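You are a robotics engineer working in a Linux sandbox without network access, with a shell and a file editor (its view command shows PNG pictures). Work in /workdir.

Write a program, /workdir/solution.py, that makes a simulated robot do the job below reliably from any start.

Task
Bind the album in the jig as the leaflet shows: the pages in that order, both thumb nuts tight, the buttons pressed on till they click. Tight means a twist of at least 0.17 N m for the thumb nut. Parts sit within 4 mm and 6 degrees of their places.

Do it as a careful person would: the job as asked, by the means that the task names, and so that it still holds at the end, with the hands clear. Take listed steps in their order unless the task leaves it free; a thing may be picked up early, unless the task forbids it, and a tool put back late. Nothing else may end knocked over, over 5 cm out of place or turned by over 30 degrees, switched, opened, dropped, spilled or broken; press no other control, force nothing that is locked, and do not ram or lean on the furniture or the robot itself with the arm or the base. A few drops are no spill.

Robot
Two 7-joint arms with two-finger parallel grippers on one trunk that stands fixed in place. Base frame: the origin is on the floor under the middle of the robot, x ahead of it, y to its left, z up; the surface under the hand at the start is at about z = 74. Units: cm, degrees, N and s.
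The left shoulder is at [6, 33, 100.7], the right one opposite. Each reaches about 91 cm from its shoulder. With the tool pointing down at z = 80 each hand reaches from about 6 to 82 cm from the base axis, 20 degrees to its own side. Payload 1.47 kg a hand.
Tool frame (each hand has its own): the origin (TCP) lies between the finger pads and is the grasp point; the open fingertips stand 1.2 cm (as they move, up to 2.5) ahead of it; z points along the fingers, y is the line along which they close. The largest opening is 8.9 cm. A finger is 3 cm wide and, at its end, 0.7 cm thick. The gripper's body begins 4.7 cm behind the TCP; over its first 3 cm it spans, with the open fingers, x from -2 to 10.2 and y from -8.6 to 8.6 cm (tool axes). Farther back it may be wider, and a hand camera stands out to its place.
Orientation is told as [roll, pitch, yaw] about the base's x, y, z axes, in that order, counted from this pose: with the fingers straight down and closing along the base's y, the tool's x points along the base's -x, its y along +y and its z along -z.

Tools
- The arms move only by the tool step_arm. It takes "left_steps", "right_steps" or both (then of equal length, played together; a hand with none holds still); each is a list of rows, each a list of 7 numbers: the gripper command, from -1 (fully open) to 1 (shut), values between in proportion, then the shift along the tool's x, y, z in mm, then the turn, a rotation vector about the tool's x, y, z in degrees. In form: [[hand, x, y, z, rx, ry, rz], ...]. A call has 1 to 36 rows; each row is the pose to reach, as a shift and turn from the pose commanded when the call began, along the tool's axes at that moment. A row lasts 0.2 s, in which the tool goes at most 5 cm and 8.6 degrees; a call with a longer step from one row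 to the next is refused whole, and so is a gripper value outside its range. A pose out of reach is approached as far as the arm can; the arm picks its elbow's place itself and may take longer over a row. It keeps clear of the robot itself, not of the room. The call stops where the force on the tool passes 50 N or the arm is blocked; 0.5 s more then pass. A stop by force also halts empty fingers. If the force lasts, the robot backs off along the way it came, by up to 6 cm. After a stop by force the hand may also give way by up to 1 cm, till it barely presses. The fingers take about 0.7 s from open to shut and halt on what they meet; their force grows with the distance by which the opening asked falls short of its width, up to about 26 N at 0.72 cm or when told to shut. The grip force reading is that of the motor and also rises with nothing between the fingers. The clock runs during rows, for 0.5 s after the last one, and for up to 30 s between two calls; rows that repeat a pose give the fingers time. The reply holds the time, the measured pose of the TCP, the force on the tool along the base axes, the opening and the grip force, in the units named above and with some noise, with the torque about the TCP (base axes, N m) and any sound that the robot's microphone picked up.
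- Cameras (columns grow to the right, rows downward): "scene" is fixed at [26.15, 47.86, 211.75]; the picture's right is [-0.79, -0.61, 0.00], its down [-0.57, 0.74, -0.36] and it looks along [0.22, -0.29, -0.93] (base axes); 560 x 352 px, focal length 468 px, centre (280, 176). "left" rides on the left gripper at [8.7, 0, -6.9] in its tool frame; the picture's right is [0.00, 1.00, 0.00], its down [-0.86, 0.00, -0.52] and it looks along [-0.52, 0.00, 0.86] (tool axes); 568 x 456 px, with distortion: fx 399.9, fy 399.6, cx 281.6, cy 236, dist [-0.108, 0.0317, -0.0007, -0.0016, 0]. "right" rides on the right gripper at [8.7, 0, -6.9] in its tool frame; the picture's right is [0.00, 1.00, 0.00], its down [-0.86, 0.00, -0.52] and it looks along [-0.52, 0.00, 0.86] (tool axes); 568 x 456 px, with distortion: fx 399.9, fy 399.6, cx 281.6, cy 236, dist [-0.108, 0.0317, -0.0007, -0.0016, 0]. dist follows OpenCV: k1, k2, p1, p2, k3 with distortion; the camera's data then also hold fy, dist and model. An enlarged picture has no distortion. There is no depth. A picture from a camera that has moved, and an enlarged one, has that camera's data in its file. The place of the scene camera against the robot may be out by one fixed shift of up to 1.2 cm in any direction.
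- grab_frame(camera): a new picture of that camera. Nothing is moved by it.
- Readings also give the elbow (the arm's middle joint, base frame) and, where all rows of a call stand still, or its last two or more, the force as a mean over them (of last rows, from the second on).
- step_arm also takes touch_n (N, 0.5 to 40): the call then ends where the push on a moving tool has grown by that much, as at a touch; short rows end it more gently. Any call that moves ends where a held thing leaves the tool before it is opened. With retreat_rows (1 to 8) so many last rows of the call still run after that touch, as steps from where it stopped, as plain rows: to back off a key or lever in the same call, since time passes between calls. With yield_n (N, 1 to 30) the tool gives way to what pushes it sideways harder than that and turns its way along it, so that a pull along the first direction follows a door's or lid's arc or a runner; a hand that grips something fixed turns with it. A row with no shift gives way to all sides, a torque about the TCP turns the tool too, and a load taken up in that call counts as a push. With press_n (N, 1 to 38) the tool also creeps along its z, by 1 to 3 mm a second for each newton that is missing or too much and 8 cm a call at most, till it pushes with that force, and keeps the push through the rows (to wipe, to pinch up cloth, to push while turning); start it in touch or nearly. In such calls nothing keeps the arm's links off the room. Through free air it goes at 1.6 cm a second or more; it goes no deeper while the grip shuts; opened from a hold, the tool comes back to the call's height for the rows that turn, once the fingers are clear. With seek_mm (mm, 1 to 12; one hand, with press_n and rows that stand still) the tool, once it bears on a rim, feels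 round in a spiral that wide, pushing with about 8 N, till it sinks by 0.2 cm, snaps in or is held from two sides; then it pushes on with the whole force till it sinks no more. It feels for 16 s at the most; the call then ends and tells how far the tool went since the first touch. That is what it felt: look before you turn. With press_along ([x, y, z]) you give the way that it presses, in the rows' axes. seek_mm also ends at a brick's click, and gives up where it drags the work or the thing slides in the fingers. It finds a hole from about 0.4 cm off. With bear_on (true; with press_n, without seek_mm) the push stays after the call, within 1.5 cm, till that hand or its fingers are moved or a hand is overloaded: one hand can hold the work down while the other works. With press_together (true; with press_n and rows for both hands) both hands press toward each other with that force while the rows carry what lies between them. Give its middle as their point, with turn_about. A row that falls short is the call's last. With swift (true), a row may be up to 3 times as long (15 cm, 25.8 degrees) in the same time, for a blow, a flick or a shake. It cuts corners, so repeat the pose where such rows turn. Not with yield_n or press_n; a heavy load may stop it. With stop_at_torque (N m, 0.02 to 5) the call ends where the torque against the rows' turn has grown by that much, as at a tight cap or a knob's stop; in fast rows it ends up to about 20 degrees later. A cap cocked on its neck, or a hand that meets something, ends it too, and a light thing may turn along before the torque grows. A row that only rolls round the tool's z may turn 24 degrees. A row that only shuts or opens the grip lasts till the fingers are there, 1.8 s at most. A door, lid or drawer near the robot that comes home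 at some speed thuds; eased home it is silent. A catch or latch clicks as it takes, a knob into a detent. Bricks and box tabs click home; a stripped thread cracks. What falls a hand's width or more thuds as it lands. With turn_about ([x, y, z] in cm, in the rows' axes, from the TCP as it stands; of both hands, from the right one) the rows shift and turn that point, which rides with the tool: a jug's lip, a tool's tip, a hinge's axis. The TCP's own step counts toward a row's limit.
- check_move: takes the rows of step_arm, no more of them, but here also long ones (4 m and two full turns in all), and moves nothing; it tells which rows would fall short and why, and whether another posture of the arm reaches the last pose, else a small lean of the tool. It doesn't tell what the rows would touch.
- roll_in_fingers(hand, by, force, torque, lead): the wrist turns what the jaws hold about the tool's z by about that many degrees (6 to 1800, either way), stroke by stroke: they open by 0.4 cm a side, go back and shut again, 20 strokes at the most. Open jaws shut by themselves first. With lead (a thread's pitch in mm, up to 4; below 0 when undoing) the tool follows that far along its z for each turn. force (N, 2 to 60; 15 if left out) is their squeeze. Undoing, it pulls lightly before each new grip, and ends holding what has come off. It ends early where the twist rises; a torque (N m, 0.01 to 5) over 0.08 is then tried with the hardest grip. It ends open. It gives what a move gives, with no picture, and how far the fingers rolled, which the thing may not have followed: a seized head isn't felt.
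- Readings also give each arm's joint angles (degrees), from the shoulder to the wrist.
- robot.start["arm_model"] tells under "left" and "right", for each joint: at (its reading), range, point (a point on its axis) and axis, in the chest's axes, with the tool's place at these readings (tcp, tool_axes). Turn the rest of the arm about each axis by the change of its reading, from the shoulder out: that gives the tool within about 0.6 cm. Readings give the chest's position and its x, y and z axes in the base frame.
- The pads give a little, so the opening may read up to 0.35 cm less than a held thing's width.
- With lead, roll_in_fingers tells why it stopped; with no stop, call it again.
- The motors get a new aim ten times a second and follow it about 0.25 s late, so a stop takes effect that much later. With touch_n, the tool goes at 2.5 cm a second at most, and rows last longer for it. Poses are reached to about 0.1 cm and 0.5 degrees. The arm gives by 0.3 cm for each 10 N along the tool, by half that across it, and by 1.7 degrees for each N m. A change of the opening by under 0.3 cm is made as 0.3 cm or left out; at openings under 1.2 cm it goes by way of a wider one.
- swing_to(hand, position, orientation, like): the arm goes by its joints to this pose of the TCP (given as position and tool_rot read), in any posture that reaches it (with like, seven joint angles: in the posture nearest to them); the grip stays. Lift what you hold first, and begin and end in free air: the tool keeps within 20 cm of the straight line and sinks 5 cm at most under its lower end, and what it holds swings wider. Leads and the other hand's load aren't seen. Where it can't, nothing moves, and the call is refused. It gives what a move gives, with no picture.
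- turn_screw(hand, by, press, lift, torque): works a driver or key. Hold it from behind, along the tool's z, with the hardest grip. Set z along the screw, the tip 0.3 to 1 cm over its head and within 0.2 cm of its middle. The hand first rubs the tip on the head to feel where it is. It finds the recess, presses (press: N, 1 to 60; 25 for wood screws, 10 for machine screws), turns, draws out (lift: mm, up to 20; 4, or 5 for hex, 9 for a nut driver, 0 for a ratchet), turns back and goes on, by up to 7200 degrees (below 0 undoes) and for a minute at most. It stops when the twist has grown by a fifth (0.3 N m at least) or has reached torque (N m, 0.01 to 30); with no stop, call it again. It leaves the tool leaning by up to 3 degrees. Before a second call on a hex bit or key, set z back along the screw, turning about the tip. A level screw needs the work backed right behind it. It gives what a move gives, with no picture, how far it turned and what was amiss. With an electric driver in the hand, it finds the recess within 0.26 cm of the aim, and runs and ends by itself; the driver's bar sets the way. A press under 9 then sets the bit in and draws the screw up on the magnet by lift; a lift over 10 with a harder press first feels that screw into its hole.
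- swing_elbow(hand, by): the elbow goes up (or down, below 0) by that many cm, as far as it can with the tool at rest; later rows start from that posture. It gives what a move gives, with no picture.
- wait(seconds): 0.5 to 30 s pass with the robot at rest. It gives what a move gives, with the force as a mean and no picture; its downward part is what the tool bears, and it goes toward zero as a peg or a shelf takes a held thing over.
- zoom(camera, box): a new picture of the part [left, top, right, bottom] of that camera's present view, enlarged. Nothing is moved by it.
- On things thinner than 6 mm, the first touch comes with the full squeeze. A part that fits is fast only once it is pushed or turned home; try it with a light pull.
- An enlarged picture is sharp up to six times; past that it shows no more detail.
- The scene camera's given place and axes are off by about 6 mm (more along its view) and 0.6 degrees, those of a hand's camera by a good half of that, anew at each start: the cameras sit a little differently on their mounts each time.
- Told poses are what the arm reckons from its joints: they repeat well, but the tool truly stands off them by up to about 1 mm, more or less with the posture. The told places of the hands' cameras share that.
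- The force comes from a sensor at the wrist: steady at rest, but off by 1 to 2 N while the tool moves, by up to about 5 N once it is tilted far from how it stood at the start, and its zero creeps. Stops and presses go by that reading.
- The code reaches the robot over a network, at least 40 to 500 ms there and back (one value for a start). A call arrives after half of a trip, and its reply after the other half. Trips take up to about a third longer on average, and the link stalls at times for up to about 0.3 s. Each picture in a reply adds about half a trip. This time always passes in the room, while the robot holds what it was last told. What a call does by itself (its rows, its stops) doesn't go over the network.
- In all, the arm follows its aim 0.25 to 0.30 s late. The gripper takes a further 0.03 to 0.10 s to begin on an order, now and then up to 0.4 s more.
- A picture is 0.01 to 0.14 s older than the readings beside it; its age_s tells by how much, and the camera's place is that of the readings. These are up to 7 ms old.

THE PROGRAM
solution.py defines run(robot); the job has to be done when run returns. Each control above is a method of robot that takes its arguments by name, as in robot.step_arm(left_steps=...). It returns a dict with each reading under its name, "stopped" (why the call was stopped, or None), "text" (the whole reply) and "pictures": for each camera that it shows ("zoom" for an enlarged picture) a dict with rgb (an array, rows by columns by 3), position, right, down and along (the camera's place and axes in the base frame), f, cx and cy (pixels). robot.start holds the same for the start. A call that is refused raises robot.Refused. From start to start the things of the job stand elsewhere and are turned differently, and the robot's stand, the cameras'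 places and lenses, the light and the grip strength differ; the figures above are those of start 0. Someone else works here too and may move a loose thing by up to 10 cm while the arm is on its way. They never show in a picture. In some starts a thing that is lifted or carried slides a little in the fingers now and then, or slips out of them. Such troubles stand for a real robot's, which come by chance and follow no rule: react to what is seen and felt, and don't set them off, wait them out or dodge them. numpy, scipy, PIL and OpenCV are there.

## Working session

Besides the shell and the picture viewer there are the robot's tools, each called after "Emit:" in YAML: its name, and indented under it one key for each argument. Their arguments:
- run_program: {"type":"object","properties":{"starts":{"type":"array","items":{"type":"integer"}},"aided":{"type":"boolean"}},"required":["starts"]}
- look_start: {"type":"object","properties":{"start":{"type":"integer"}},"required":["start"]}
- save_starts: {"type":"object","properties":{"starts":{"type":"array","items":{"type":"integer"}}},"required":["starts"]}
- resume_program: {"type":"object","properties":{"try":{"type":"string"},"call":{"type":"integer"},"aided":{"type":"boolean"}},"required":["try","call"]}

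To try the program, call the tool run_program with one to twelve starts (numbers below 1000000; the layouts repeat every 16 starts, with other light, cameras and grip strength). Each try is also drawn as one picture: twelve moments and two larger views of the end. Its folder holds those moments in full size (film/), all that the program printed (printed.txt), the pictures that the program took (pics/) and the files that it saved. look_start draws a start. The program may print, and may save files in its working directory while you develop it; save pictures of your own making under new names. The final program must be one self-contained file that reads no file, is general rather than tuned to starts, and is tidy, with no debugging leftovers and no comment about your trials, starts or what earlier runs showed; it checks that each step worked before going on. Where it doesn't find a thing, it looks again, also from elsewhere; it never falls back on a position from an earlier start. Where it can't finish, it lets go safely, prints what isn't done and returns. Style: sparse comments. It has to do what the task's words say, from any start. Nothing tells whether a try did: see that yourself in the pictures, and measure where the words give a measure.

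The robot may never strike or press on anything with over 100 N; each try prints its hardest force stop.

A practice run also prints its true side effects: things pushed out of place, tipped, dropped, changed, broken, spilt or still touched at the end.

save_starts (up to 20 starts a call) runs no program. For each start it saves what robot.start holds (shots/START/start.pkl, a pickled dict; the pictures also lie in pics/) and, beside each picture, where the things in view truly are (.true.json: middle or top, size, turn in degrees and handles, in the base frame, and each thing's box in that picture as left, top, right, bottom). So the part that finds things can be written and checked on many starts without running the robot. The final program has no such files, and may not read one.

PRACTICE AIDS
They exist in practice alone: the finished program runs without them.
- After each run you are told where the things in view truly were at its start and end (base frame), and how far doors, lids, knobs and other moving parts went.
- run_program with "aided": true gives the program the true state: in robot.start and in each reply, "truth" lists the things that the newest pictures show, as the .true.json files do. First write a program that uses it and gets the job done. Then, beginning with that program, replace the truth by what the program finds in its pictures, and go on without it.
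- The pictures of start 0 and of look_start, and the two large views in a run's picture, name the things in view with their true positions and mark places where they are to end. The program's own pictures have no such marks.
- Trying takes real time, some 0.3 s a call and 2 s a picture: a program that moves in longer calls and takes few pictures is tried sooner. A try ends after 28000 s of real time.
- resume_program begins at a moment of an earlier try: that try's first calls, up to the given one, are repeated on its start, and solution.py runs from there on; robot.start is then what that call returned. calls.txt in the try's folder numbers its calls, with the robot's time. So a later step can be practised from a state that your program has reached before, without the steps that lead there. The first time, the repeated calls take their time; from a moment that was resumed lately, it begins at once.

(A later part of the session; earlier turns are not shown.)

```bash
cd /workdir && cat src/d_task.py
```

```text
# The job

SURVEY = [(62, 6), (62, 34), (62, -20)]
WIDER = [(66, 46), (66, 20), (66, -6), (66, -32), (46, 46), (46, 20), (46, -6), (46, -32), (34, 6)]
LOOSE = [0.5, 0.5, 0.5, 5, 5, 5]


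class Stuck(Exception):
    """A step could not be done."""


class Amiss(Exception):
    """The held part has to be put down and taken anew."""


class Binder:
    def __init__(self, robot):
        self.robot = robot
        self.arms = [Arm(robot, side) for side in ('left', 'right')]
        self.table = 74.0
        self.active = None
        self.places = {}
        self.album, self.stack, self.done = None, 0.0, 0

    # Getting about

    def park(self, arm):
        arm.travel(flat(38, 42 * np.sign(arm.shoulder[1]), self.table + 22, 180) @ DOWN, lambda P: self.table + 16)

    def move(self, arm, T):
        for other in self.arms:
            if other is not arm and self.active in (None, other):
                self.park(other)
        self.active = arm
        arm.travel(arm.within_reach(T, 0.3), lambda P: self.table + 12)

    def carry(self, arm, part, T):
        """Keeps the part low, except near the posts."""
        posts = self.album @ shift(POST_X)
        near = max(part.radius, 3.0) + 6
        arm.travel(arm.within_reach(T, 0.3), lambda P: self.table + (11 if gap(P, posts) < near and self.stack else 6))

    # Finding things

    def overlook(self, point, yaw=180):
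        arm = self.arms[int(point[1] < 0)]
        T = flat(*point, self.table + 24, yaw) @ DOWN @ turn(y=14)
        arm.opening = arm.span
        self.move(arm, shift(*(point - aimed_at(T @ arm.mount, self.table))) @ T)
        return arm.look()

    def matches(self, view, part, radius=24):
        found = detect(view, part, aimed_at(view.camera, self.table), radius, self.table)
        return [(support, T) for support, T in found if part is JIG or not self.stack or gap(T, self.album) > 7.5]

    def survey(self):
        views = [self.overlook(np.array(point)) for point in SURVEY]
        for part in [JIG, SPACER, NUT] + SHEETS + BUTTONS:
            self.places[part] = distinct([match for view in views for match in self.matches(view, part)])
        print('survey', [(p.name[:3], len(v)) for p, v in self.places.items()])

    def search(self, part, near=None):
        """Looks over the table, first round the given pose, unless a place of such a part is known."""
        points = [(np.array(point), 180) for point in SURVEY + WIDER]
        if near is not None:
            points.sort(key=lambda point: np.linalg.norm(point[0] - near[:2, 3]))
            points = [(near[:2, 3], 180), (near[:2, 3], 120)] + points
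        for point, yaw in points:
            if not self.places[part]:
                self.places[part] = distinct(self.matches(self.overlook(point, yaw), part))
                print('search', part.name, point, len(self.places[part]))
        if not self.places[part]:
            raise Stuck('the %s was not found' % part.name)
        return self.places[part].pop(0)

    def recognise(self, view, part, T):
        """The part's pose if it is at T or close by in this picture."""
        support, seen = sight(view, part, T, self.table)
        print('recognise', part.name, seen[:3, 3].round(2), round(yaw_of(seen), 1), round(tilt_of(seen), 1), round(support, 2))
        if support > part.sure and part.looks_right(view, seen):
            return seen
        return min(distinct(self.matches(view, part, 14)), key=lambda P: gap(P, T), default=None)

    # Getting ready

    def free_spot(self):
        return flat(self.album[0, 3] - 21, self.album[1, 3], self.table, 180)

    def feel_table(self, arm):
        arm.opening = 2.0
        T = shift(z=fingertip(arm.opening)) @ self.free_spot() @ DOWN
        self.move(arm, shift(z=1.2) @ T)
        if not arm.go(shift(z=-1.2) @ T, 0.1, touch_n=2):
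            self.table = arm.pose[2, 3] - fingertip(arm.width)
        print('table', self.table)

    def calibrate(self, arm):
        """Corrects the camera's mount from three looks at a sheet, with the hand rolled between them."""
        marks = np.array([[x, y, 0.2] for x in (-7, 0, 7) for y in (-4.7, 4.7)])
        sheets = [(part, T) for part in SHEETS[1:] for T in self.places[part][:1]]
        arm.opening = arm.span
        for part, T in sorted(sheets, key=lambda sheet: -arm.slack(sheet[1] @ DOWN))[:3]:
            views, pixels, poses = [], [], []
            for roll in (120, 0, -120):
                self.move(arm, flat(*T[:2, 3], self.table + 12, arm.bearing(T) + 180 + roll) @ DOWN)
                views.append(arm.look())
                poses.append(self.recognise(views[-1], part, T))
                if poses[-1] is None or gap(poses[-1], T) > 2:
                    break
                pixels.append(views[-1].project(apply(fit(views[-1], part, poses[-1], LOOSE), marks)))
            else:
                def misfit(p):
                    for view in views:
                        view.camera = view.tool @ nudged(arm.mount, p[:6])
                    points = apply(flat(*p[6:8], self.table + TRAY, p[8]), marks)
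                    return np.r_[np.ravel([view.project(points) - seen for view, seen in zip(views, pixels)]), p[:6] / 0.4]

                result = least_squares(misfit, np.r_[np.zeros(6), poses[0][:2, 3], yaw_of(poses[0])])
                print('cal', arm.side, result.x[:6].round(2).tolist(), np.abs(result.fun).max().round(2))
                if np.abs(result.fun).max() < 2.5:
                    arm.mount = nudged(arm.mount, result.x[:6])
                    return
        raise Stuck('the %s camera could not be checked' % arm.side)

    def find_jig(self):
        """Looks where the jig stands now."""
        arm, T = self.arms[0], self.album
        for _ in range(3):
            arm.opening = arm.span
            self.move(arm, flat(*T[:2, 3], self.table + 17, arm.bearing(T) + 180) @ DOWN @ shift(-4) @ turn(y=14))
            seen = self.recognise(arm.look(), JIG, flat(*T[:2, 3], self.table, yaw_of(T)))
            if seen is not None and gap(seen, T) < 3:
                seen = max(JIG.twins(seen), key=lambda P: P[:2, 0] @ self.album[:2, 0])
                self.album = flat(*seen[:2, 3], self.table + JIG_PLATE, yaw_of(seen))
                return
            T = self.search(JIG, T) if seen is None else seen
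        raise Stuck('the jig was not found')

    def prepare(self):
        def awkwardness(T):
            tools = [T @ shift(x, y, 8) @ DOWN for x, y in ((0, 0), (POST_X, -POST_Y), (POST_X, POST_Y))]
            winding = min(abs(arm.winding(tools[0])) + 100 * (arm.slack(tools[0]) < 2) for arm in self.arms[:1])
            return -POST_X * -T[0, 0] + 0.4 * max(0, winding - 150) + sum(arm.slack(P) < 1 for P in tools for arm in self.arms)

        self.survey()
        self.album = min(JIG.twins(self.search(JIG)), key=awkwardness) @ shift(z=JIG_PLATE)
        for arm in self.arms[::-1]:
            self.feel_table(arm)
            self.calibrate(arm)
        self.find_jig()
        print('album', self.album[:3, 3], yaw_of(self.album))

    # Taking and putting down

    def reachable(self, arm, part, seats):
        return [seat for seat in seats if arm.can(self.album @ seat @ part.grasp(), POST_TOP + 2 - seat[2, 3])]

    def plan_grasp(self, part, T, seats, arms):
        """The best arm, tool pose and pose of the part for taking it at T."""
        others = [P[:2, 3] for kind in [NUT] + BUTTONS for P in self.places[kind] if gap(P, T) > 1.7]
        options = []
        for arm in arms:
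            detour = 0 if self.reachable(arm, part, seats) else 20
            for twin in part.twins(T):
                level = flat(*apply(twin, [0, 0, part.height / 2]), yaw_of(twin)) @ shift(z=0.015 * tilt_of(T) - part.height / 2)
                outward = turn(z=arm.bearing(T) - yaw_of(twin))[:3, 0]
                fingers = apply(level, [[0, side * (part.width / 2 + 1), 0] for side in (-1, 1)])[:, :2]
                crowding = sum(max(0, 3.2 - np.linalg.norm(finger - P)) for finger in fingers for P in others)
                for lean in range(0, part.most_lean + 1, 3):
                    tool = level @ part.grasp(turn(lean * outward[1], -lean * outward[0]))
                    sideways = lean * abs(outward[1]) + np.degrees(abs(twin[2, 1]))
                    if arm.can(tool):
                        cost = max(detour, 25 * (lean > 0)) + lean + sideways + 5 * crowding + abs(arm.winding(tool)) / 60
                        options.append((cost, arm, tool, twin))
                        break
        if not options:
            raise Stuck('the %s is out of reach' % part.name)
        return min(options, key=lambda option: option[0])[1:]

    def take(self, part, T, seats):
        """Looks at the part from two sides and grips it. Gives the arm and the part's pose in its tool's frame."""
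        arm, tool, T = self.plan_grasp(part, T, seats, self.arms)
        views, tops = [], []
        for opening, height, back in ((arm.span, 7, 0 if part.radius > 2 else 4), (part.width + part.play, 3, 0)):
            arm.opening = min(opening, arm.span)
            stand = arm.within_reach(shift(z=height) @ tool @ shift(-back), 0.3)
            arm.go(stand, 1.5) if views else self.move(arm, stand)
            views.append(arm.look())
            seen = self.recognise(views[-1], part, T)
            if seen is None:
                return None
            best, new_tool, twin = self.plan_grasp(part, seen, seats, self.arms if len(views) == 1 else [arm])
            if gap(seen, T) > 1.5 or best is not arm or abs(wrap(yaw_of(new_tool @ DOWN) - yaw_of(tool @ DOWN))) > 35:
                self.places[part].insert(0, seen)
                return None
            tool, T = new_tool, twin
            tops.append(apply(T, [0, 0, part.height]))
        top = crossing([view.camera[:3, 3] for view in views], tops)
        level = self.table + min(part.levels, key=lambda z: abs(self.table + z + part.height - top[2]))
        print('stereo', (top - tops[1]).round(2), round(top[2] - part.height - level, 2))
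        if part.radius < 2:
            T = shift(*(top - tops[1])) @ T
            if tilt_of(T) < 6 and abs(T[2, 3] - level) < 0.3:
                T = fit(views[1], part, flat(*T[:2, 3], level, yaw_of(T)), [0.3, 0.3, 0, 0, 0, 0])
        _, tool, T = self.plan_grasp(part, T, seats, [arm])
        self.places[part].insert(0, T)
        if arm.sink(tool, 0.0, [0.0]) > 0.3:
            return None
        arm.set_opening(part.width - 0.9)
        if abs(arm.width - part.width) > 0.3:
            arm.set_opening(part.width + part.play)
            return None
        hold = inv(arm.pose) @ T
        hold[1, 3] = 0
        arm.held = arm.width
        self.places[part].pop(0)
        arm.rise(1.5)
        return arm, hold

    def release(self, arm, part):
        arm.set_opening(part.width + 1.0)
        arm.rise(6.5)

    def put_down(self, arm, part, hold):
        """Lays the part on the free spot, where both arms reach it."""
        spot = self.free_spot()
        tool = spot @ part.grasp()
        lowest = apply(tool @ hold, part.edges(np.array([0, -50.0, 1]))[:, :3])[:, 2].min()
        tool = shift(z=self.table - min(lowest, (tool @ hold)[2, 3])) @ tool
        self.carry(arm, part, shift(z=2.5) @ tool)
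        arm.sink(tool, -0.6, [0.3, 0.0], 2.5)
        T = arm.pose @ hold
        self.release(arm, part)
        self.places[part].insert(0, flat(*T[:2, 3], self.table, yaw_of(T)))

    # Fitting things

    def in_hand(self, view, part, hold):
        """The held part's pose in the tool's frame."""
        freedom = [0.3, 0.1, 0.2, 1 if part.radius > 5 else 0.05, 2, 1 if part.period else 0]
        T = view.tool @ hold
        for reach in (0.3, 0.1):
            T = fit(view, part, T, freedom, reach)
        print('in hand', part.name, offset(np.eye(4), inv(view.tool @ hold) @ T).round(2), offset(np.eye(4), part.grasp() @ inv(view.tool) @ T).round(2), round(view.support(part, T, 0.3), 2))
        return inv(view.tool) @ T

    def find_album(self, view, mark):
        under = shift(z=-JIG_PLATE if mark is JIG else 0)
        pivot = shift(POST_X)
        starts = [shift(x, y) for x in (0, -0.2, 0.2) for y in (0, -0.2, 0.2)]
        spin = 1 if getattr(mark, 'sides', (1, 1))[1:] else 0
        support, T = best_fit(view, mark, self.album @ under, [0.3, 0.3, 0.03, 0, 0, spin], starts, 0.02)
        print('album', (apply(T @ inv(under), pivot[:3, 3]) - apply(self.album, pivot[:3, 3])).round(2), round(wrap(yaw_of(T) - yaw_of(self.album)), 2), round(support, 2), round(T[2, 3], 2))
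        return T @ inv(under)

    def line_up(self, arm, part, hold, seat, mark, clear, back, out=0.0):
        """Holds the part beside its seat, where one picture shows both. Gives the hold."""
        self.carry(arm, part, self.album @ shift(-out, 0, clear - seat[2, 3]) @ seat @ inv(hold) @ shift(-back))
        view = arm.look()
        hold = self.in_hand(view, part, hold)
        view.hide(apply(view.tool @ hold, part.edges(view.eye(view.tool @ hold))[:, :3]), 4)
        self.album = self.find_album(view, mark)
        return hold

    def check_seated(self, arm, part, seat):
        view = arm.look()
        T = fit(view, part, self.album @ seat, LOOSE[:5] + [2 if part.period else 0])
        print('seated', offset(self.album @ seat, T).round(2), round(view.support(part, T, 0.3), 2))
        return T

    def lay_back(self, arm, part, hold, seat):
        hold = self.line_up(arm, part, hold, seat, JIG, 4.5, 0.2)
        tool = self.album @ seat @ inv(hold)
        arm.hover(tool, 1.1)
        arm.sink(tool, -0.2, [0.5, 0.0], 4)
        self.release(arm, part)
        T = self.check_seated(arm, part, seat)
        self.album = flat(*T[:2, 3], self.album[2, 3], yaw_of(T))
        self.stack = part.thickness
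        return True

    def thread(self, arm, part, hold, seat):
        tips = POST_TOP - seat[2, 3]
        back, out = (3.5, 3.0) if part is SPACER else (7.8 - part.grip_x + POST_X, 0.0)
        thickness = part.height if part is SPACER else part.thickness
        hold = self.line_up(arm, part, hold, seat, Posts(self.stack), POST_TOP + 1.6, back, out)
        tool = self.album @ seat @ inv(hold)
        for _ in range(3):
            arm.hover(tool, tips + 0.5)
            if arm.sink(tool, tips - 0.9, [tips]) < tips - 0.6:
                break
        else:
            raise Amiss
        for attempt in range(4):
            view = arm.look()
            hold = self.in_hand(view, part, hold)
            top = (inv(self.album) @ view.tool @ hold)[2, 3] + thickness
            self.album = self.find_album(view, Posts(top))
            print('   off by', offset(self.album @ seat @ inv(hold), tool).round(2))
            tool = self.album @ seat @ inv(hold)
            if arm.sink(tool, -0.2, [tips - THREAD, 0.0]) < 0.25:
                break
            arm.rise(0.5)
        self.release(arm, part)
        self.check_seated(arm, part, seat)
        self.stack += thickness
        return True

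    def screw_on(self, arm, part, hold, seat):
        side = int(np.sign(seat[1, 3]))
        hold = self.line_up(arm, part, hold, seat, Posts(self.stack, (side,)), POST_TOP + 1.2, 5.0)
        tool = self.album @ seat @ inv(hold)
        arm.hover(tool, THREAD + 0.5)
        arm.sink(tool, THREAD - 0.6, [THREAD])
        arm.held = 0.0
        for _ in range(5):
            reply = arm.read(self.robot.roll_in_fingers(hand=arm.side, by=1800, torque=0.25, lead=0.8))
            arm.aim = arm.pose
            print('rolled', offset(tool, arm.pose).round(2))
            if reply['stopped'] or arm.pose[2, 3] - tool[2, 3] < 0.1:
                break
        self.release(arm, part)
        self.check_seated(arm, part, seat)
        return True

    def press_on(self, arm, part, hold, seat):
        cover = shift(z=self.stack - FRONT.thickness)
        self.carry(arm, part, self.album @ shift(z=2.5) @ seat @ inv(hold) @ shift(-4))
        view = arm.look()
        hold = self.in_hand(view, part, hold)
        T = fit(view, FRONT, self.album @ cover, [0.3, 0.3, 0.2, 1, 1, 1])
        print('cover', offset(self.album @ cover, T).round(2), round(view.support(FRONT, T, 0.2), 2))
        tool = T @ inv(cover) @ seat @ inv(hold)
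        arm.hover(tool, 1.0)
        arm.sink(tool, -0.2, [0.5, 0.0])
        arm.play([arm.aim] * 10, press_n=20)
        print('pressed', offset(tool, arm.pose).round(2))
        self.release(arm, part)
        self.check_seated(arm, part, seat)
        return True

    def install(self, part, seats, way):
        print('STATE', part.name, dict(step=self.done, mounts=[a.mount.round(6).tolist() for a in self.arms], table=self.table, album=self.album.round(5).tolist(), stack=self.stack, places={p.name: [T.round(4).tolist() for T in v] for p, v in self.places.items()}))
        T = None
        for _ in range(10):
            T = self.search(part, T)
            try:
                taken = self.take(part, T, seats)
                if taken is None:
                    continue
                arm, hold = taken
                try:
                    options = self.reachable(arm, part, seats)
                    if not options or tilt_of(part.grasp() @ hold) > 7:
                        raise Amiss
                    seat = min(options, key=lambda seat: abs(arm.winding(self.album @ seat @ DOWN)))
                    if way(arm, part, hold, seat):
                        return
                except Amiss:
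                    self.put_down(arm, part, hold)
            except Slipped:
                print('slipped')
                T = self.active.pose @ inv(part.grasp())
                self.places[part].insert(0, flat(*T[:2, 3], self.table + TRAY, yaw_of(T)))
        raise Stuck('the %s could not be fitted' % part.name)

    def steps(self):
        yield BACK, [np.eye(4)], self.lay_back
        for sheet in PAGES + [FRONT]:
            yield SPACER, [flat(POST_X, 0, self.stack, yaw) for yaw in (90, -90)], self.thread
            yield sheet, [shift(z=self.stack)], self.thread
        for y in (-POST_Y, POST_Y):
            yield NUT, [flat(POST_X, y, self.stack, yaw) for yaw in range(0, 360, 30)], self.screw_on
        for button, y in zip(BUTTONS, (-3, 0, 3)):
            yield button, [flat(STUD_X, y, self.stack, yaw) for yaw in (90, -90)], self.press_on


def run(robot):
    binder = Binder(robot)
    binder.prepare()
    for step in binder.steps():
        binder.install(*step)
        binder.done += 1
```

```bash
cd /workdir && cat src/b_vision.py
```

```text
# The kit. Each part's origin is the middle of its underside; a sheet's spine lies towards its -x.

TRAY, STAND, JIG_PLATE = 0.6, 1.2, 0.8
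BLOCK = 0.7
POST_X, POST_Y, POST_TOP, POST_RADIUS, THREAD = -5.9, 3.0, 6.4, 0.25, 1.3
STUD_X = 4.5


def segment(a, b, pitch=0.25):
    a, b = np.array(a, float), np.array(b, float)
    length = np.linalg.norm(b - a)
    n = max(1, int(length / pitch))
    points = a + np.outer((np.arange(n) + 0.5) / n, b - a)
    return np.hstack([points, np.tile((b - a) / length, (n, 1))])


def arc(x, y, z, radius, middle=0.0, sweep=360.0, pitch=0.15):
    n = max(3, int(np.radians(sweep) * radius / pitch))
    a = np.radians(middle + sweep * ((np.arange(n) + 0.5) / n - 0.5))
    c, s = np.cos(a), np.sin(a)
    return np.column_stack([x + radius * c, y + radius * s, np.full(n, z), -s, c, np.zeros(n)])


def box(x0, x1, y0, y1, z0, z1, eye):
    """Edges of the top, and the foot of each side that the eye sees clearly."""
    corners = np.array([[x0, y0], [x1, y0], [x1, y1], [x0, y1]])
    edges = []
    for a, b in zip(corners, np.roll(corners, -1, 0)):
        edges.append(segment([*a, z1], [*b, z1]))
        outward = np.array([b[1] - a[1], a[0] - b[0]]) / np.linalg.norm(b - a)
        if eye is not None and (eye[:2] - a) @ outward > 0.08 * (eye[2] - z1):
            edges.append(segment([*a, z0], [*b, z0]))
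    return edges


def drum(x, y, radius, z0, z1, eye, pitch=0.15):
    """The outline that an upright cylinder adds to its top: two flanks and the near foot."""
    if eye is None or np.hypot(eye[0] - x, eye[1] - y) < radius + 0.05 * eye[2]:
        return []
    facing = np.degrees(np.arctan2(eye[1] - y, eye[0] - x))
    half = np.degrees(np.arccos(radius / np.hypot(eye[0] - x, eye[1] - y)))
    flanks = [(x + radius * np.cos(a), y + radius * np.sin(a)) for a in np.radians([facing - half, facing + half])]
    return [arc(x, y, z0, radius, facing, 2 * half, pitch)] + [segment([*p, z0], [*p, z1], pitch) for p in flanks]


class Part:
    """A kind of part: its edges as seen from an eye (rows of point and direction), its colour and its grip."""
    period = 360.0
    levels, most_lean = (STAND, TRAY, 0.0), 18
    width, grip_x, play, sure = 0.0, 0.0, 1.4, 0.8

    def __init__(self, name, hue=None):
        self.name, self.hue = name, hue

    def twins(self, T):
        """The poses in which the part looks the same as in T."""
        return [T @ turn(z=yaw) for yaw in np.arange(0, 360, self.period or 15)]

    def centred(self, view, T):
        return T

    def grasp(self, lean=np.eye(4)):
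        """The tool's pose in the part's frame."""
        return shift(self.grip_x, 0, self.grip_z) @ lean @ shift(z=fingertip(self.width - 0.2)) @ DOWN



class Sheet(Part):
    radius, levels, play, most_lean = 8.5, (TRAY, 0.0), 1.8, 3
    patch = np.array([[x, y, 0.3] for x in np.arange(-4.2, 6.6, 0.5) for y in (-4.2, -3.9, 3.9, 4.2)])
    spine = np.array([[x, y, 0.3] for x in (-6.6, -6.0, -5.2) for y in np.arange(-2.0, 2.1, 0.5)])

    def __init__(self, name, hue, thickness, block=(1.8, 2.1, 3.3), holes=True):
        super().__init__(name, hue)
        self.thickness, self.block, self.holes = thickness, block, holes
        self.height = thickness + BLOCK
        self.width, self.grip_x, self.grip_z = 2 * block[2], min(0.4, block[0]), thickness + 0.12

    def edges(self, eye=None):
        t, (x, dx, dy) = self.thickness, self.block
        edges = box(-7, 7, -4.7, 4.7, 0, t, eye) + box(x - dx, x + dx, -dy, dy, t, t + BLOCK, eye)
        edges.append(segment([-4.7, -4.7, t], [-4.7, 4.7, t], 0.15))
        if self.holes and eye is not None:
            edges += [arc(POST_X, y, t, 0.325) for y in (-POST_Y, POST_Y)]
        return np.vstack(edges)

    def looks_right(self, view, T):
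        hue, saturation, value = view.colour(apply(T, self.patch))
        spine = view.colour(apply(T, self.spine))
        nearest = min(SHEETS, key=lambda sheet: abs(wrap(sheet.hue - hue)))
        return nearest is self and saturation > 0.3 and not spine[1] * spine[2] > 0.65 * saturation * value


class Spacer(Part):
    radius, height, period = 4.8, 0.7, 180.0
    width, grip_z, most_lean = 1.8, 0.12, 9
    patch = np.array([[x, y, 0.7] for x in np.arange(-2.2, 2.3, 0.4) for y in (-0.5, 0, 0.5)])

    def edges(self, eye=None):
        holes = [arc(x, 0, 0.7, 0.33, pitch=0.1) for x in (-POST_Y, POST_Y)]
        return np.vstack(box(-4.7, 4.7, -0.9, 0.9, 0, 0.7, eye) + holes)

    def looks_right(self, view, T):
        _, saturation, value = view.colour(apply(T, self.patch))
        holes = [view.colour(apply(T, arc(x, 0, 0.7, 0.12)[:, :3]))[2] for x in (-POST_Y, POST_Y)]
        return saturation < 0.45 and np.fmin(*holes) < 0.8 * value


class Nut(Part):
    radius, height, period = 1.222, 1.3, 0.0
    width, grip_z, levels, sure = 2.45, 0.4, (TRAY, 0.0), 0.65

    def edges(self, eye=None):
        top = [arc(0, 0, 1.3, self.radius), arc(0, 0, 1.3, 0.275, pitch=0.08)]
        return np.vstack(top + drum(0, 0, self.radius, 0.3, 1.3, eye))

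    def centred(self, view, T):
        """T moved onto the dark hole nearby."""
        grid = np.stack([*np.meshgrid(*[np.arange(-0.6, 0.61, 0.04)] * 2), np.full((31, 31), self.height)], -1)
        shade = cv2.GaussianBlur(view.sample(view.rgb, view.project(apply(T, grid))).sum(2), (0, 0), 3)
        return T @ shift(*grid.reshape(-1, 3)[shade.argmin(), :2])

    def looks_right(self, view, T):
        hue, saturation, value = view.colour(apply(T, arc(0, 0, 1.3, 0.75)[:, :3]))
        hole = view.colour(apply(T, arc(0, 0, 1.3, 0.08)[:, :3]))[2]
        return abs(wrap(hue - self.hue)) < 22 and (saturation > 0.55 or value > 0.93) and hole < 0.8 * value


class Button(Part):
    radius, height, period = 0.965, 0.9, 0.0
    width, grip_z, sure = 1.95, 0.25, 0.65

    def edges(self, eye=None):
        if eye is None:
            return arc(0, 0, 0.6, self.radius, pitch=0.1)
        facing = np.degrees(np.arctan2(eye[1], eye[0]))
        top = [arc(0, 0, 0.8, 0.955, facing + 180, 180, 0.1), arc(0, 0, 0.88, 0.64, pitch=0.12)]
        return np.vstack(top + (drum(0, 0, self.radius, 0, 0.8, eye, 0.1) or [arc(0, 0, 0.8, 0.955, facing, 180, 0.1)]))

    def looks_right(self, view, T):
        hue, saturation, value = view.colour(apply(T, arc(0, 0, 0.85, 0.5)[:, :3]))
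        middle = view.colour(apply(T, arc(0, 0, 0.9, 0.1)[:, :3]))[2]
        spread, least = (11, 0.6) if self.hue == 22 else (28, 0.15)
        return abs(wrap(hue - self.hue)) < spread and saturation > least and middle > 0.8 * value


class Jig(Part):
    radius, height, period, levels, sure = 11.5, 1.5, 180.0, (0.0,), 0.55

    def edges(self, eye=None):
        edges = box(-9.2, 9.2, -6.9, 6.9, 0, 0.7, eye)
        for sx in (-1, 1):
            for sy in (-1, 1):
                for xs, ys in (((7.29, 7.9), (2.9, 5.62)), ((5.1, 7.1), (5.0, 5.62))):
                    edges += box(*sorted(sx * x for x in xs), *sorted(sy * y for y in ys), 0.8, 1.47, None)
        return np.vstack(edges)

    def looks_right(self, view, T):
        corners = [[x * sx, y * sy, 1.45] for x, y in ((5.8, 5.35), (6.6, 5.35), (7.65, 4.6), (7.65, 3.6))
                   for sx in (-1, 1) for sy in (-1, 1)]
        hue, saturation, _ = view.colour(apply(T, corners))
        return abs(wrap(hue - self.hue)) < 25 and saturation > 0.35


class Posts(Part):
    """The stretch of the posts that stands out of the stack, in the back cover's frame."""

    def __init__(self, foot, sides=(-1, 1)):
        super().__init__('posts', 42)
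        self.foot, self.sides = min(foot, POST_TOP - 0.2), sides

    def edges(self, eye):
        edges = []
        for y in np.array(self.sides) * POST_Y:
            facing = np.degrees(np.arctan2(eye[1] - y, eye[0] - POST_X))
            edges += drum(POST_X, y, POST_RADIUS, max(self.foot, POST_TOP - 3.5), POST_TOP - 0.1, eye, 0.1)[1:]
            edges.append(arc(POST_X, y, POST_TOP - 0.1, POST_RADIUS, facing + 180, 180, 0.04))
            edges.append(arc(POST_X, y, POST_TOP, 0.155, pitch=0.04))
        return np.vstack(edges)


BACK = Sheet('brown back cover', 22, 0.4, holes=False)
FRONT = Sheet('purple front cover', 285, 0.4, block=(-0.8, 1.9, 3.0))
PAGES = [Sheet(colour + ' page', hue, 0.2) for colour, hue in (('yellow', 48), ('teal', 178), ('red', 357), ('blue', 212))]
SHEETS = [BACK] + PAGES + [FRONT]
SPACER, NUT, JIG = Spacer('spacer strip'), Nut('thumb nut', 42), Jig('jig', 42)
BUTTONS = [Button(colour + ' button', hue) for colour, hue in (('orange', 22), ('green', 112), ('pink', 342))]


# Seeing

def vivid(change):
    """A colour change with its hue part doubled, so that shadows count for less."""
    return 2 * change - change.mean(-1, keepdims=True)


def edge_field(rgb):
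    """Edge directions as doubled angles; the length is near 1 on a clean edge and 0 on a plain face."""
    image = np.log(cv2.GaussianBlur(rgb, (0, 0), 0.8) + 30)
    gx, gy = (vivid(cv2.Sobel(image, cv2.CV_32F, dx, 1 - dx, scale=1 / 8)) for dx in (1, 0))
    xx, yy, xy = ((a * b).sum(2) for a, b in ((gx, gx), (gy, gy), (gx, gy)))
    return (xx - yy + 2j * xy) / (xx + yy + 0.04 ** 2)


class View:
    """A hand camera's picture with the camera's pose and a mask of what the fingers leave free."""

    def __init__(self, picture, tool, mount, opening):
        self.rgb = picture['rgb'].astype(np.float32)
        self.tool, self.camera = tool, tool @ mount
        self.focal = np.array([picture['f'], picture.get('fy', picture['f'])])
        self.middle = np.array([picture['cx'], picture['cy']])
        self.dist = picture.get('dist', np.zeros(5))
        self.matches = {}
        self.free = np.ones(self.rgb.shape[:2], np.uint8)
        self.free[[0, 1, -2, -1]] = self.free[:, [0, 1, -2, -1]] = 0
        tip, y = fingertip(opening), opening / 2
        finger = [[x, y + dy, tip + dz] for x in (-1.8, 1.8) for dy, dz in ((-0.15, 0.1), (1.0, 0.1), (-0.15, -4), (2.2, -4))]
        for side in (-1, 1):
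            self.hide(apply(tool, np.array(finger) * [1, side, 1]))

    def hide(self, points, margin=0):
        outline = cv2.convexHull(self.project(points).astype(np.int32))
        cv2.fillConvexPoly(self.free, outline, 0)
        if margin:
            cv2.polylines(self.free, [outline], True, 0, 2 * margin)

    def project(self, points):
        q = (points - self.camera[:3, 3]) @ self.camera[:3, :3]
        x, y = (np.clip(q[..., k] / np.maximum(q[..., 2], 0.1), -1.5, 1.5) for k in (0, 1))
        k1, k2, p1, p2, k3 = self.dist
        r = x * x + y * y
        a = 1 + r * (k1 + r * (k2 + r * k3))
        u, v = x * a + 2 * p1 * x * y + p2 * (r + 2 * x * x), y * a + p1 * (r + 2 * y * y) + 2 * p2 * x * y
        return np.stack([u, v], -1) * self.focal + self.middle

    def sample(self, image, pixels):
        maps = pixels.reshape(len(pixels), -1, 2).astype(np.float32)
        return cv2.remap(image, maps, None, cv2.INTER_LINEAR).reshape(pixels.shape[:-1] + image.shape[2:])

    def colour(self, points):
        """Hue, saturation and value of the median colour at these points; nan where none is in sight."""
        pixels = self.project(points)
        seen = self.sample(self.free, pixels) > 0
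        if not seen.any():
            return np.full(3, np.nan)
        median = np.median(self.sample(self.rgb, pixels)[seen], 0) / 255
        return cv2.cvtColor(np.float32([[median]]), cv2.COLOR_RGB2HSV)[0, 0]

    def from_above(self, xs, ys, z):
        """The picture on a level grid (rows along y), and where it is valid."""
        pixels = self.project(np.stack([*np.meshgrid(xs, ys), np.full((len(ys), len(xs)), z)], -1))
        scale = (xs[1] - xs[0]) * self.focal[0] / (self.camera[2, 3] - z)
        image = cv2.GaussianBlur(self.rgb, (0, 0), 0.3 * scale) if scale > 1.5 else self.rgb
        return self.sample(image, pixels), cv2.erode(self.sample(self.free, pixels), np.ones((5, 5), np.uint8))

    def project_edges(self, edges, T):
        points = apply(T, edges[:, :3])
        pixels = self.project(points)
        along = self.project(points + 0.01 * edges[:, 3:] @ T[:3, :3].T) - pixels
        along /= np.linalg.norm(along, axis=1, keepdims=True) + 1e-9
        return pixels, along, along[:, ::-1] * [1, -1]

    def slopes(self, pixels, across, along, steps):
        """Relative colour change across each edge, at these distances from it."""
        grid = (pixels[:, None, None] + across[:, None, None] * steps[:, None, None]
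                + along[:, None, None] * np.array([-1.2, 0, 1.2])[:, None])
        a, b = (self.sample(self.rgb, grid + s * across[:, None, None]).mean(2) for s in (-0.8, 0.8))
        free = self.sample(self.free, grid).min(2)
        return free * np.linalg.norm(vivid((a - b) / ((a + b).mean(1, keepdims=True) / 2 + 30)), axis=2)

    def eye(self, T):
        return apply(inv(T), self.camera[:3, 3])

    def support(self, part, T, in_sight=0.55):
        """The share of the part's visible edges that the picture bears out; 0 if too few are in sight."""
        pixels, along, across = self.project_edges(part.edges(self.eye(T)), T)
        seen = self.sample(self.free, pixels) > 0
        if seen.mean() < in_sight:
            return 0.0
        steps = np.array([-0.5, 0.5])
        a, b = (self.slopes(pixels[seen], p[seen], q[seen], steps).max(1) ** 2 for p, q in ((across, along), (along, across)))
        return float(np.mean((a - b) / (a + b + 0.06 ** 2)))


def candidates(view, part, middle, radius, z, yaws=None, count=1):
    """The level poses around a point at which the part's top edges match the picture best."""
    cell = 0.1 if part.radius < 2 else 0.2
    n = fft.next_fast_len(int(2 * (radius + part.radius) / cell) + 2)
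    xs, ys = (c + (np.arange(n) - n // 2) * cell for c in middle[:2])
    edges = part.edges()
    layers = []
    for level in np.unique(edges[:, 2]):
        image, valid = view.from_above(xs, ys, z + level)
        layers.append((edges[edges[:, 2] == level], fft.fft2((edge_field(image) * valid).astype(np.complex64))))
    if yaws is None:
        yaws = np.arange(0, max(part.period, 1), 3.0)
    best, best_yaw = np.full((n, n), -1.0), np.zeros((n, n))
    for yaw in yaws:
        total = 0
        for layer, field in layers:
            spin = np.exp(1j * np.radians(yaw))
            p, t = (layer[:, 0] + 1j * layer[:, 1]) * spin / cell, (layer[:, 3] + 1j * layer[:, 4]) * spin
            template = np.zeros((n, n), np.complex64)
            np.add.at(template, (np.rint(p.imag).astype(int), np.rint(p.real).astype(int)), -t * t)
            total = total + field * fft.fft2(template).conj()
        score = fft.ifft2(total).real / len(edges)
        best_yaw[score > best] = yaw
        best = np.maximum(best, score)
    best[np.hypot(*np.meshgrid(xs - middle[0], ys - middle[1])) > radius] = -1
    peaks = np.argwhere((best == ndimage.maximum_filter(best, int(1.2 / cell) | 1)) & (best > 0.12))
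    peaks = sorted(map(tuple, peaks), key=lambda at: -best[at])[:count]
    return [flat(xs[j], ys[i], z, best_yaw[i, j]) for i, j in peaks]


def fit(view, part, T, freedom, reach=0.3):
    """Pulls the part's edges onto the picture's. freedom is the spread allowed about T, in the part's axes."""
    prior, freedom = T, np.maximum(freedom, 1e-4)
    tiny = np.diag([0.01, 0.01, 0.01, 0.1, 0.1, 0.1])
    scale = view.focal[0] / np.linalg.norm(view.eye(T))
    steps = np.arange(-12, 12.1, 0.5)
    for widths in (np.linspace(np.clip(0.6 * reach * scale, 1.5, 5), 1.5, 8), [1.5, 1.3, 1.1, 1.0, 1.0], [0.9] * 6):
        edges = part.edges(view.eye(T))
        pixels, along, across = view.project_edges(edges, T)
        J = np.column_stack([((view.project(apply(T @ pose(d), edges[:, :3])) - pixels) * across).sum(1) / d.sum() for d in tiny])
        slope = view.slopes(pixels, across, along, steps) * (view.sample(view.free, pixels) > 0)[:, None]
        before, here, after = slope[:, :-2], slope[:, 1:-1], slope[:, 2:]
        peak = (here > before) & (here >= after) & (before * after > 0)
        places = steps[1:-1] + 0.25 * peak * (after - before) / (2 * here - before - after + 1e-9 + ~peak)
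        strength = peak * here ** 2 / (here + 0.15)
        d, so_far = np.zeros(6), offset(np.eye(4), inv(prior) @ T)
        for width in widths:
            pull = strength * np.exp(-0.5 * ((places - (J @ d)[:, None]) / width) ** 2)
            share = pull / (pull.sum(1, keepdims=True) + 0.03)
            d = np.linalg.solve((J.T * share.sum(1)) @ J + np.diag(freedom ** -2.0),
                                J.T @ (share * places).sum(1) - so_far / freedom ** 2)
        T = T @ pose(d)
    return T


def best_fit(view, part, T, freedom, starts, in_sight=0.3):
    """The support and pose of the best fit from several starts about T."""
    fits = [fit(view, part, T @ start, freedom, 0.15) for start in starts]
    return max(((view.support(part, P, in_sight), P) for P in fits), key=lambda pair: pair[0])


def sight(view, part, T, table):
    """Refines a rough pose of a part that lies about. Gives how well the picture bears it out, and the pose."""
    def at_height(P, z):
        ray = apply(P, [0, 0, part.height]) - view.camera[:3, 3]
        return shift(*(ray * (z - P[2, 3]) / ray[2])) @ P

    spin = 3.0 if part.period else 0.0
    top = shift(z=part.height)
    T = rough = part.centred(view, flat(*apply(T, [0, 0, part.height]), yaw_of(T)) @ inv(top))
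    for reach in (0.5, 0.3):
        T = fit(view, part, T, [0.5, 0.5, 0.6, 0, 0, spin], reach)
    level = table + min(part.levels, key=lambda z: abs(table + z - T[2, 3]))
    lying = fit(view, part, at_height(T, level), [0.3, 0.3, 0, 0, 0, spin])
    best = view.support(part, lying) + 0.03, lying
    if part.radius > 2:
        starts = [T] if 0.4 < best[0] < 0.87 else []
    elif part is NUT or best[0] < 0.8:
        leans = [turn(22 * np.cos(a), 22 * np.sin(a)) for a in np.radians(range(0, 360, 60))]
        starts = [at_height(rough @ top @ lean @ inv(top), table + 0.45) for lean in leans]
    else:
        starts = []
    for start in starts:
        leaning = fit(view, part, start, [0.3, 0.3, 0.2, 8, 8, spin], 0.15)
        if -0.2 < leaning[2, 3] - table < 1.8 and tilt_of(leaning) < 40 and view.support(part, leaning) > best[0]:
            best = view.support(part, leaning), leaning
    return best


def detect(view, part, middle, radius, table):
    """The poses around a point at which the picture shows such a part, each with its support."""
    key = type(part), part.height, part.width, radius
    if key not in view.matches:
        rough = candidates(view, part, middle, radius, table + np.mean(part.levels), count=9)
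        view.matches[key] = [sight(view, part, T, table) for T in rough]
    return [(support, T) for support, T in view.matches[key] if support > part.sure and part.looks_right(view, T)]


def distinct(found):
    """The poses, best first, without repeats."""
    poses = []
    for _, T in sorted(found, key=lambda pair: -pair[0]):
        if all(gap(T, P) > 1.7 for P in poses):
            poses.append(T)
    return poses
```

```bash
cd /workdir && cat src/z_dev.py tmp/mkresume.py tmp/pl.py tmp/lg.py tmp/ov.py; ls runs
```

```text
import pickle, time, traceback, sys
_run = run
_views, _fits, _log = [], [], []


class _Robot:
    def __init__(s, robot):
        s._r = robot; s.start = robot.start; s.Refused = robot.Refused; s.n = 0; s.truth = robot.start.get('truth')
    def __getattr__(s, name):
        f = getattr(s._r, name)
        def call(**kw):
            r = f(**kw); s.n += 1
            s.truth = r.get('truth', s.truth)
            side = 'left' if 'left_steps' in kw or kw.get('hand') == 'left' else 'right'
            if 'left_position' in r:
                opts = {k: v for k, v in kw.items() if 'steps' not in k}
                _log.append('%d t=%.0f %s %s %s n=%d %s %s w=%.2f F=%s M=%s j7=%.0f stop=%s' % (s.n, r['time_s'], name, side[0], opts, len(kw.get(side + '_steps', [])), r[side + '_position'], r[side + '_tool_rot'], r[side + '_width'], r[side + '_ft_force'], r[side + '_torque'], r[side + '_joint angles'][6], r['stopped']))
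                extra = {k: v for k, v in r.items() if not k.startswith(('left', 'right', 'chest')) and k not in ('text', 'time_s', 'stopped', 'pictures', 'truth')}
                if extra: _log.append('     ' + str(extra))
                if name != 'step_arm' or 'press_n' in kw: _log.append('     TEXT ' + ' | '.join(l for l in r['text'].split('\n') if not l.startswith(('left', 'right', 'chest'))))
            else:
                _log.append('%d %s %s view=%d' % (s.n, name, kw, len(_views)))
            return r
        return call


_look = Arm.look
def _look2(self):
    got = {}
    grab = self.robot.grab_frame
    class R:
        def grab_frame(s, **kw):
            r = grab(**kw); got['pic'] = r['pictures'][self.side]; return r
    robot, self.robot = self.robot, R()
    try: v = _look(self)
    finally: self.robot = robot
    v.index = len(_views)
    pic = dict(got['pic']); pic['rgb'] = np.array(pic['rgb'], np.uint8)
    f = sys._getframe(1)
    _views.append(dict(pic=pic, tool=v.tool, mount=self.mount, width=self.width, side=self.side, tag=f.f_code.co_name + '<' + f.f_back.f_code.co_name, truth=robot.truth, call=robot.n, fits={}))
    return v
Arm.look = _look2

_support = View.support
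def _support2(self, part, T, *a):
    r = _support(self, part, T, *a)
    if hasattr(self, 'index'):
        _views[self.index]['fits'][part.name] = dict(T=T, q=r, foot=getattr(part, 'foot', None), sides=getattr(part, 'sides', None))
    return r
View.support = _support2

_print = print
def print(*a):
    _log.append('## ' + ' '.join(map(str, a)))


def run(robot):
    t0 = time.time()
    r = _Robot(robot)
    try:
        _run(r)
    except Exception:
        _log.append('## ' + traceback.format_exc()); _print(traceback.format_exc()[-400:])
    finally:
        pickle.dump(dict(views=_views, truth=robot.start.get('truth')), open('data.pkl', 'wb'))
        open('log.txt', 'w').write('\n'.join(_log) + '\n')
        _print('calls', r.n, 'real %.0f s' % (time.time() - t0), '|', [l for l in _log if l.startswith('##')][-1][:150])
# mkresume.py run call_of_STATE [extra file]: writes tmp/resume.py, prints the call to resume from
import sys,re,pickle,numpy as np
exec(open('src/a_head.py').read()); exec(open('src/b_vision.py').read()); exec(open('src/c_arm.py').read())
run,at=sys.argv[1],int(sys.argv[2]); L=open(f'runs/{run}/log.txt').read().split('\n'); n=0; k=-1
for l in L:
    m=re.match(r'(\d+) (\S+)',l)
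    if m:
        n=int(m.group(1))
        if m.group(2).startswith('t='): last=n; side=l.split()[3]
    if l.startswith('## STATE'):
        k+=1
        if n>=at: st=eval(l[l.index('{'):].replace('np.float64','')); break
class R: start=pickle.load(open('shots/%d/start.pkl'%(int(run.split('start')[1])%16),'rb'))
arms=[{a:(np.array(v).tolist() if not isinstance(v,str) else v) for a,v in Arm(R,s).__dict__.items() if a in('side','span','shoulder','length','wrist','sense')} for s in('left','right')]
step=st.get('step',k)
open('tmp/resume.py','w').write(f'''

def resumed(robot):
    st, consts = {st!r}, {arms!r}
    b = Binder.__new__(Binder); b.robot = robot; b.arms = []
    for c, m in zip(consts, st['mounts']):
        a = Arm.__new__(Arm); a.__dict__.update(c); a.shoulder = np.array(a.shoulder); a.robot = robot
        a.read(robot.start); a.aim = a.pose; a.opening = a.width; a.held = 0.0; a.mount = np.array(m); b.arms.append(a)
    b.table, b.album, b.stack = st['table'], np.array(st['album']), st['stack']
    b.active = b.arms[{int(side=='r')}]; b.done = {step}
    b.places = {{p: [np.array(T) for T in st['places'][p.name]] for p in [JIG, SPACER, NUT] + SHEETS + BUTTONS}}
    return b


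def run(robot):
    b = resumed(robot)
    for k, step in enumerate(b.steps()):
        if k >= {step}:
            b.done = k
            b.install(*step)
''')
print('resume at call',last,'step',step)
import sys,re
L=open(f'runs/{sys.argv[1]}/log.txt').read().split('\n')
a,b=int(sys.argv[2]),int(sys.argv[3]); n=0; pat=sys.argv[4] if len(sys.argv)>4 else '.'
for l in L:
    m=re.match(r'(\d+) ',l)
    if m: n=int(m.group(1))
    if a<=n<=b and l.startswith('##') and re.search(pat,l):
        l=re.sub(r'\s+',' ',l[3:]).replace('[ ','[').replace(' ]',']').replace('0.','.').replace('-. ','0 ').replace(' . ',' 0 ')
        print(n,l[:40].split('{')[0] if l.startswith('STATE') else l[:150])
import sys,re
# lg.py run from to
L=open(f'runs/{sys.argv[1]}/log.txt').read().split('\n')
a,b=int(sys.argv[2]),int(sys.argv[3]); n=0
for l in L:
    m=re.match(r'(\d+) ',l)
    if m: n=int(m.group(1))
    if a<=n<=b and not l.startswith("     {'stopped in"):
        l=l.replace('the force on the tool changed by as much as was asked','TOUCH').replace("; the commanded pose now lies on the row's line, as far along as the tool got",'').replace('step_arm ','').replace(' stop=None','').replace(', ',',').replace('stopped in ','')
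        print(l[:int(sys.argv[4]) if len(sys.argv)>4 else 220])
# ov.py run cols scale idx...
exec(open('tmp/ld.py').read())
V,truth=load(f'runs/{sys.argv[1]}/data.pkl')
if len(sys.argv)==2:
    print(' '.join('%d:%s@%d'%(i,v.tag.split('<')[0],v.raw['call']) for i,v in enumerate(V))); sys.exit()
P={p.name:p for p in SHEETS+BUTTONS+[SPACER,NUT,JIG]}
ims=[]
for a in sys.argv[4:]:
    i=int(a.rstrip('r')); v=V[i]; items=[]
    for n,f in v.raw['fits'].items():
        if not a.endswith('r'): items.append((P[n] if n in P else Posts(f['foot'],f['sides']),f['T']))
    im=overlay(v,items,float(sys.argv[3])); cv2.putText(im,'%d %s'%(i,v.tag),(4,im.shape[0]-8),0,.6,(0,255,255),2); ims.append(im)
tile(ims,int(sys.argv[2]),'tmp/a.png')
002_start1
003_start2
004_start7
005_start7
006_start7
007_start7
008_start0
008_start11
008_start13
008_start18
008_start5
008_start9
009_start5
010_start12
010_start7
011_start7
012_start7
tmp
```

```bash
cd /workdir && python3 tmp/pl.py 012_start7 0 999; tail -25 runs/012_start7/log.txt | cut -c1-260; ls runs/012_start7 runs/tmp | head -30
```

```text
10 survey [('jig', 2), ('spa', 5), ('thu', 2), ('bro', 1), ('yel', 1), ('tea', 1), ('red', 1), ('blu', 1), ('pur', 1), ('ora', 1), ('gre', 1), ('pin', 1)
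12 table 74.09002142861516
14 recognise yellow page [49.47 -22.35 75.1] -89.9 .4 .62
16 recognise yellow page [5.65 -22.91 75.11] -9.0 .4 .94
18 recognise yellow page [5.06 -22.77 75.11] -9.1 .3 .93
18 cal right [-.2, -.26, .4, .08, .07, .04] 1.01
21 table 74.01002142861516
23 recognise teal page [5.96 42.33 74.01] -89.6 .0 .64
25 recognise teal page [5.4 41.95 74.01] -89.4 .0 .92
27 recognise teal page [51.04 41.72 74.01] -89.6 .0 .64
27 cal left [-.31, -.08, -.47, .06, -.19, .01] 1.18
29 recognise jig [59.04 8.5 74.01] 9.1 .0 .81
29 album [59.03761513 8.49888236 74.81002143] 9.10362907167627
29 STATE brown back cover 
31 recognise brown back cover [6.66 42.14 74.61] -89.4 .0 .83
33 recognise brown back cover [6.64 42.13 74.61] -89.5 .0 .86
33 stereo [.01 0 -.01] -.01
34  sank to [.02 -.03 -.11 -.2 0 -.09] False [.2 .2 -.3]
39 in hand brown back cover [.04 .01 -.02 .1 -.06 .13] [-.01 .01 .07 .1 .14 .21] .8
39 album [-.03 .04 .02] -.05 .96 74.03
40  hover [-.02 .01 1.03 -.04 .2 .36]
41  sank to [.08 -.08 -.03 -.04 .1 -.14] True [-.3 .3 .1]
44 seated [.07 -.12 .01 -.08 .16 -.06] .82
44 STATE spacer strip 
46 recognise spacer strip [66.54 27.63 74.85] 9.7 6.4 .75
48 recognise spacer strip [66.52 27.73 75.21] 9.6 .0 .96
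48 stereo [.01 -.03 .04] .04
49  sank to [.03 -.06 .08 0 . -.07] False [. .2 -.3]
53 in hand spacer strip [.05 0 -.04 0 .08 -.11] [.09 0 -.02 0 .08 -.04] .91
53 album [-.02 .03 -.08] .01 .68 74.75
54  hover [.03 .03 6.54 0 .02 -.24]
55  sank to [-.03 -.02 5.11 0 -.08 .26] False [.2 .1 -.4]
56 in hand spacer strip [-.01 0 .02 0 .08 -.01] [.08 0 0 0 .16 -.05] .9
56 album [-.11 .01 -.03] .06 .58 74.72
56  off by [.11 -.01 .05 0 -.08 -.07]
57  sank to [. 0 .06 0 -.16 .19] True [.1 .2 .2]
60 seated [.13 -.05 .28 .49 -1.44 .16] .8
60 STATE yellow page 
63 recognise yellow page [5.39 -22.76 74.61] -9.1 .0 .98
65 recognise yellow page [5.38 -22.76 74.61] -9.1 .0 .98
65 stereo [. .03 .04] .04
66  sank to [.02 0 .06 0 . -.23] False [.4 0 -.4]
69 Traceback (most recent call last):
  File "solution.py", line 992, in install
    if way(arm, part, hold, seat):
       ~~~^^^^^^^^^^^^^^^^^^^^^^^
  File "solution.py", line 921, in thread
    hold = self.line_up(arm, part, hold, seat, Posts(self.stack), POST_TOP + 1.6, back, out)
  File "solution.py", line 893, in line_up
    self.carry(arm, part, self.album @ shift(-out, 0, clear - seat[2, 3]) @ seat @ inv(hold) @ shift(-back))
    ~~~~~~~~~~^^^^^^^^^^^^^^^^^^^^^^^^^^^^^^^^^^^^^^^^^^^^^^^^^^^^^^^^^^^^^^^^^^^^^^^^^^^^^^^^^^^^^^^^^^^^^^
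  File "solution.py", line 676, in carry
    arm.travel(arm.within_reach(T, 0.3), lambda P: self.table + (11 if gap(P, posts) < near and self.stack else 6))
    ~~~~~~~~~~^^^^^^^^^^^^^^^^^^^^^^^^^^^^^^^^^^^^^^^^^^^^^^^^^^^^^^^^^^^^^^^^^^^^^^^^^^^^^^^^^^^^^^^^^^^^^^^^^^^^^
  File "solution.py", line 629, in travel
    return self.play([P for A, B in zip([self.aim] + way, way + [T]) for P in self.line(A, B, 4.4)])
           ~~~~~~~~~^^^^^^^^^^^^^^^^^^^^^^^^^^^^^^^^^^^^^^^^^^^^^^^^^^^^^^^^^^^^^^^^^^^^^^^^^^^^^^^^
  File "solution.py", line 569, in play
    reply = self.robot.step_arm(**{self.side + '_steps': np.array(rows).tolist()}, **options)
  File "solution.py", line 1032, in call
    r = f(**kw); s.n += 1
    return self._answer()
           ~~~~~~~~~~~~^^
Refused: row 1 steps farther than a row can; nothing moved

runs/012_start7:
calls.txt
data.pkl
film
film.png
log.txt
pics
printed.txt
solution.py

runs/tmp:
data.pkl
```

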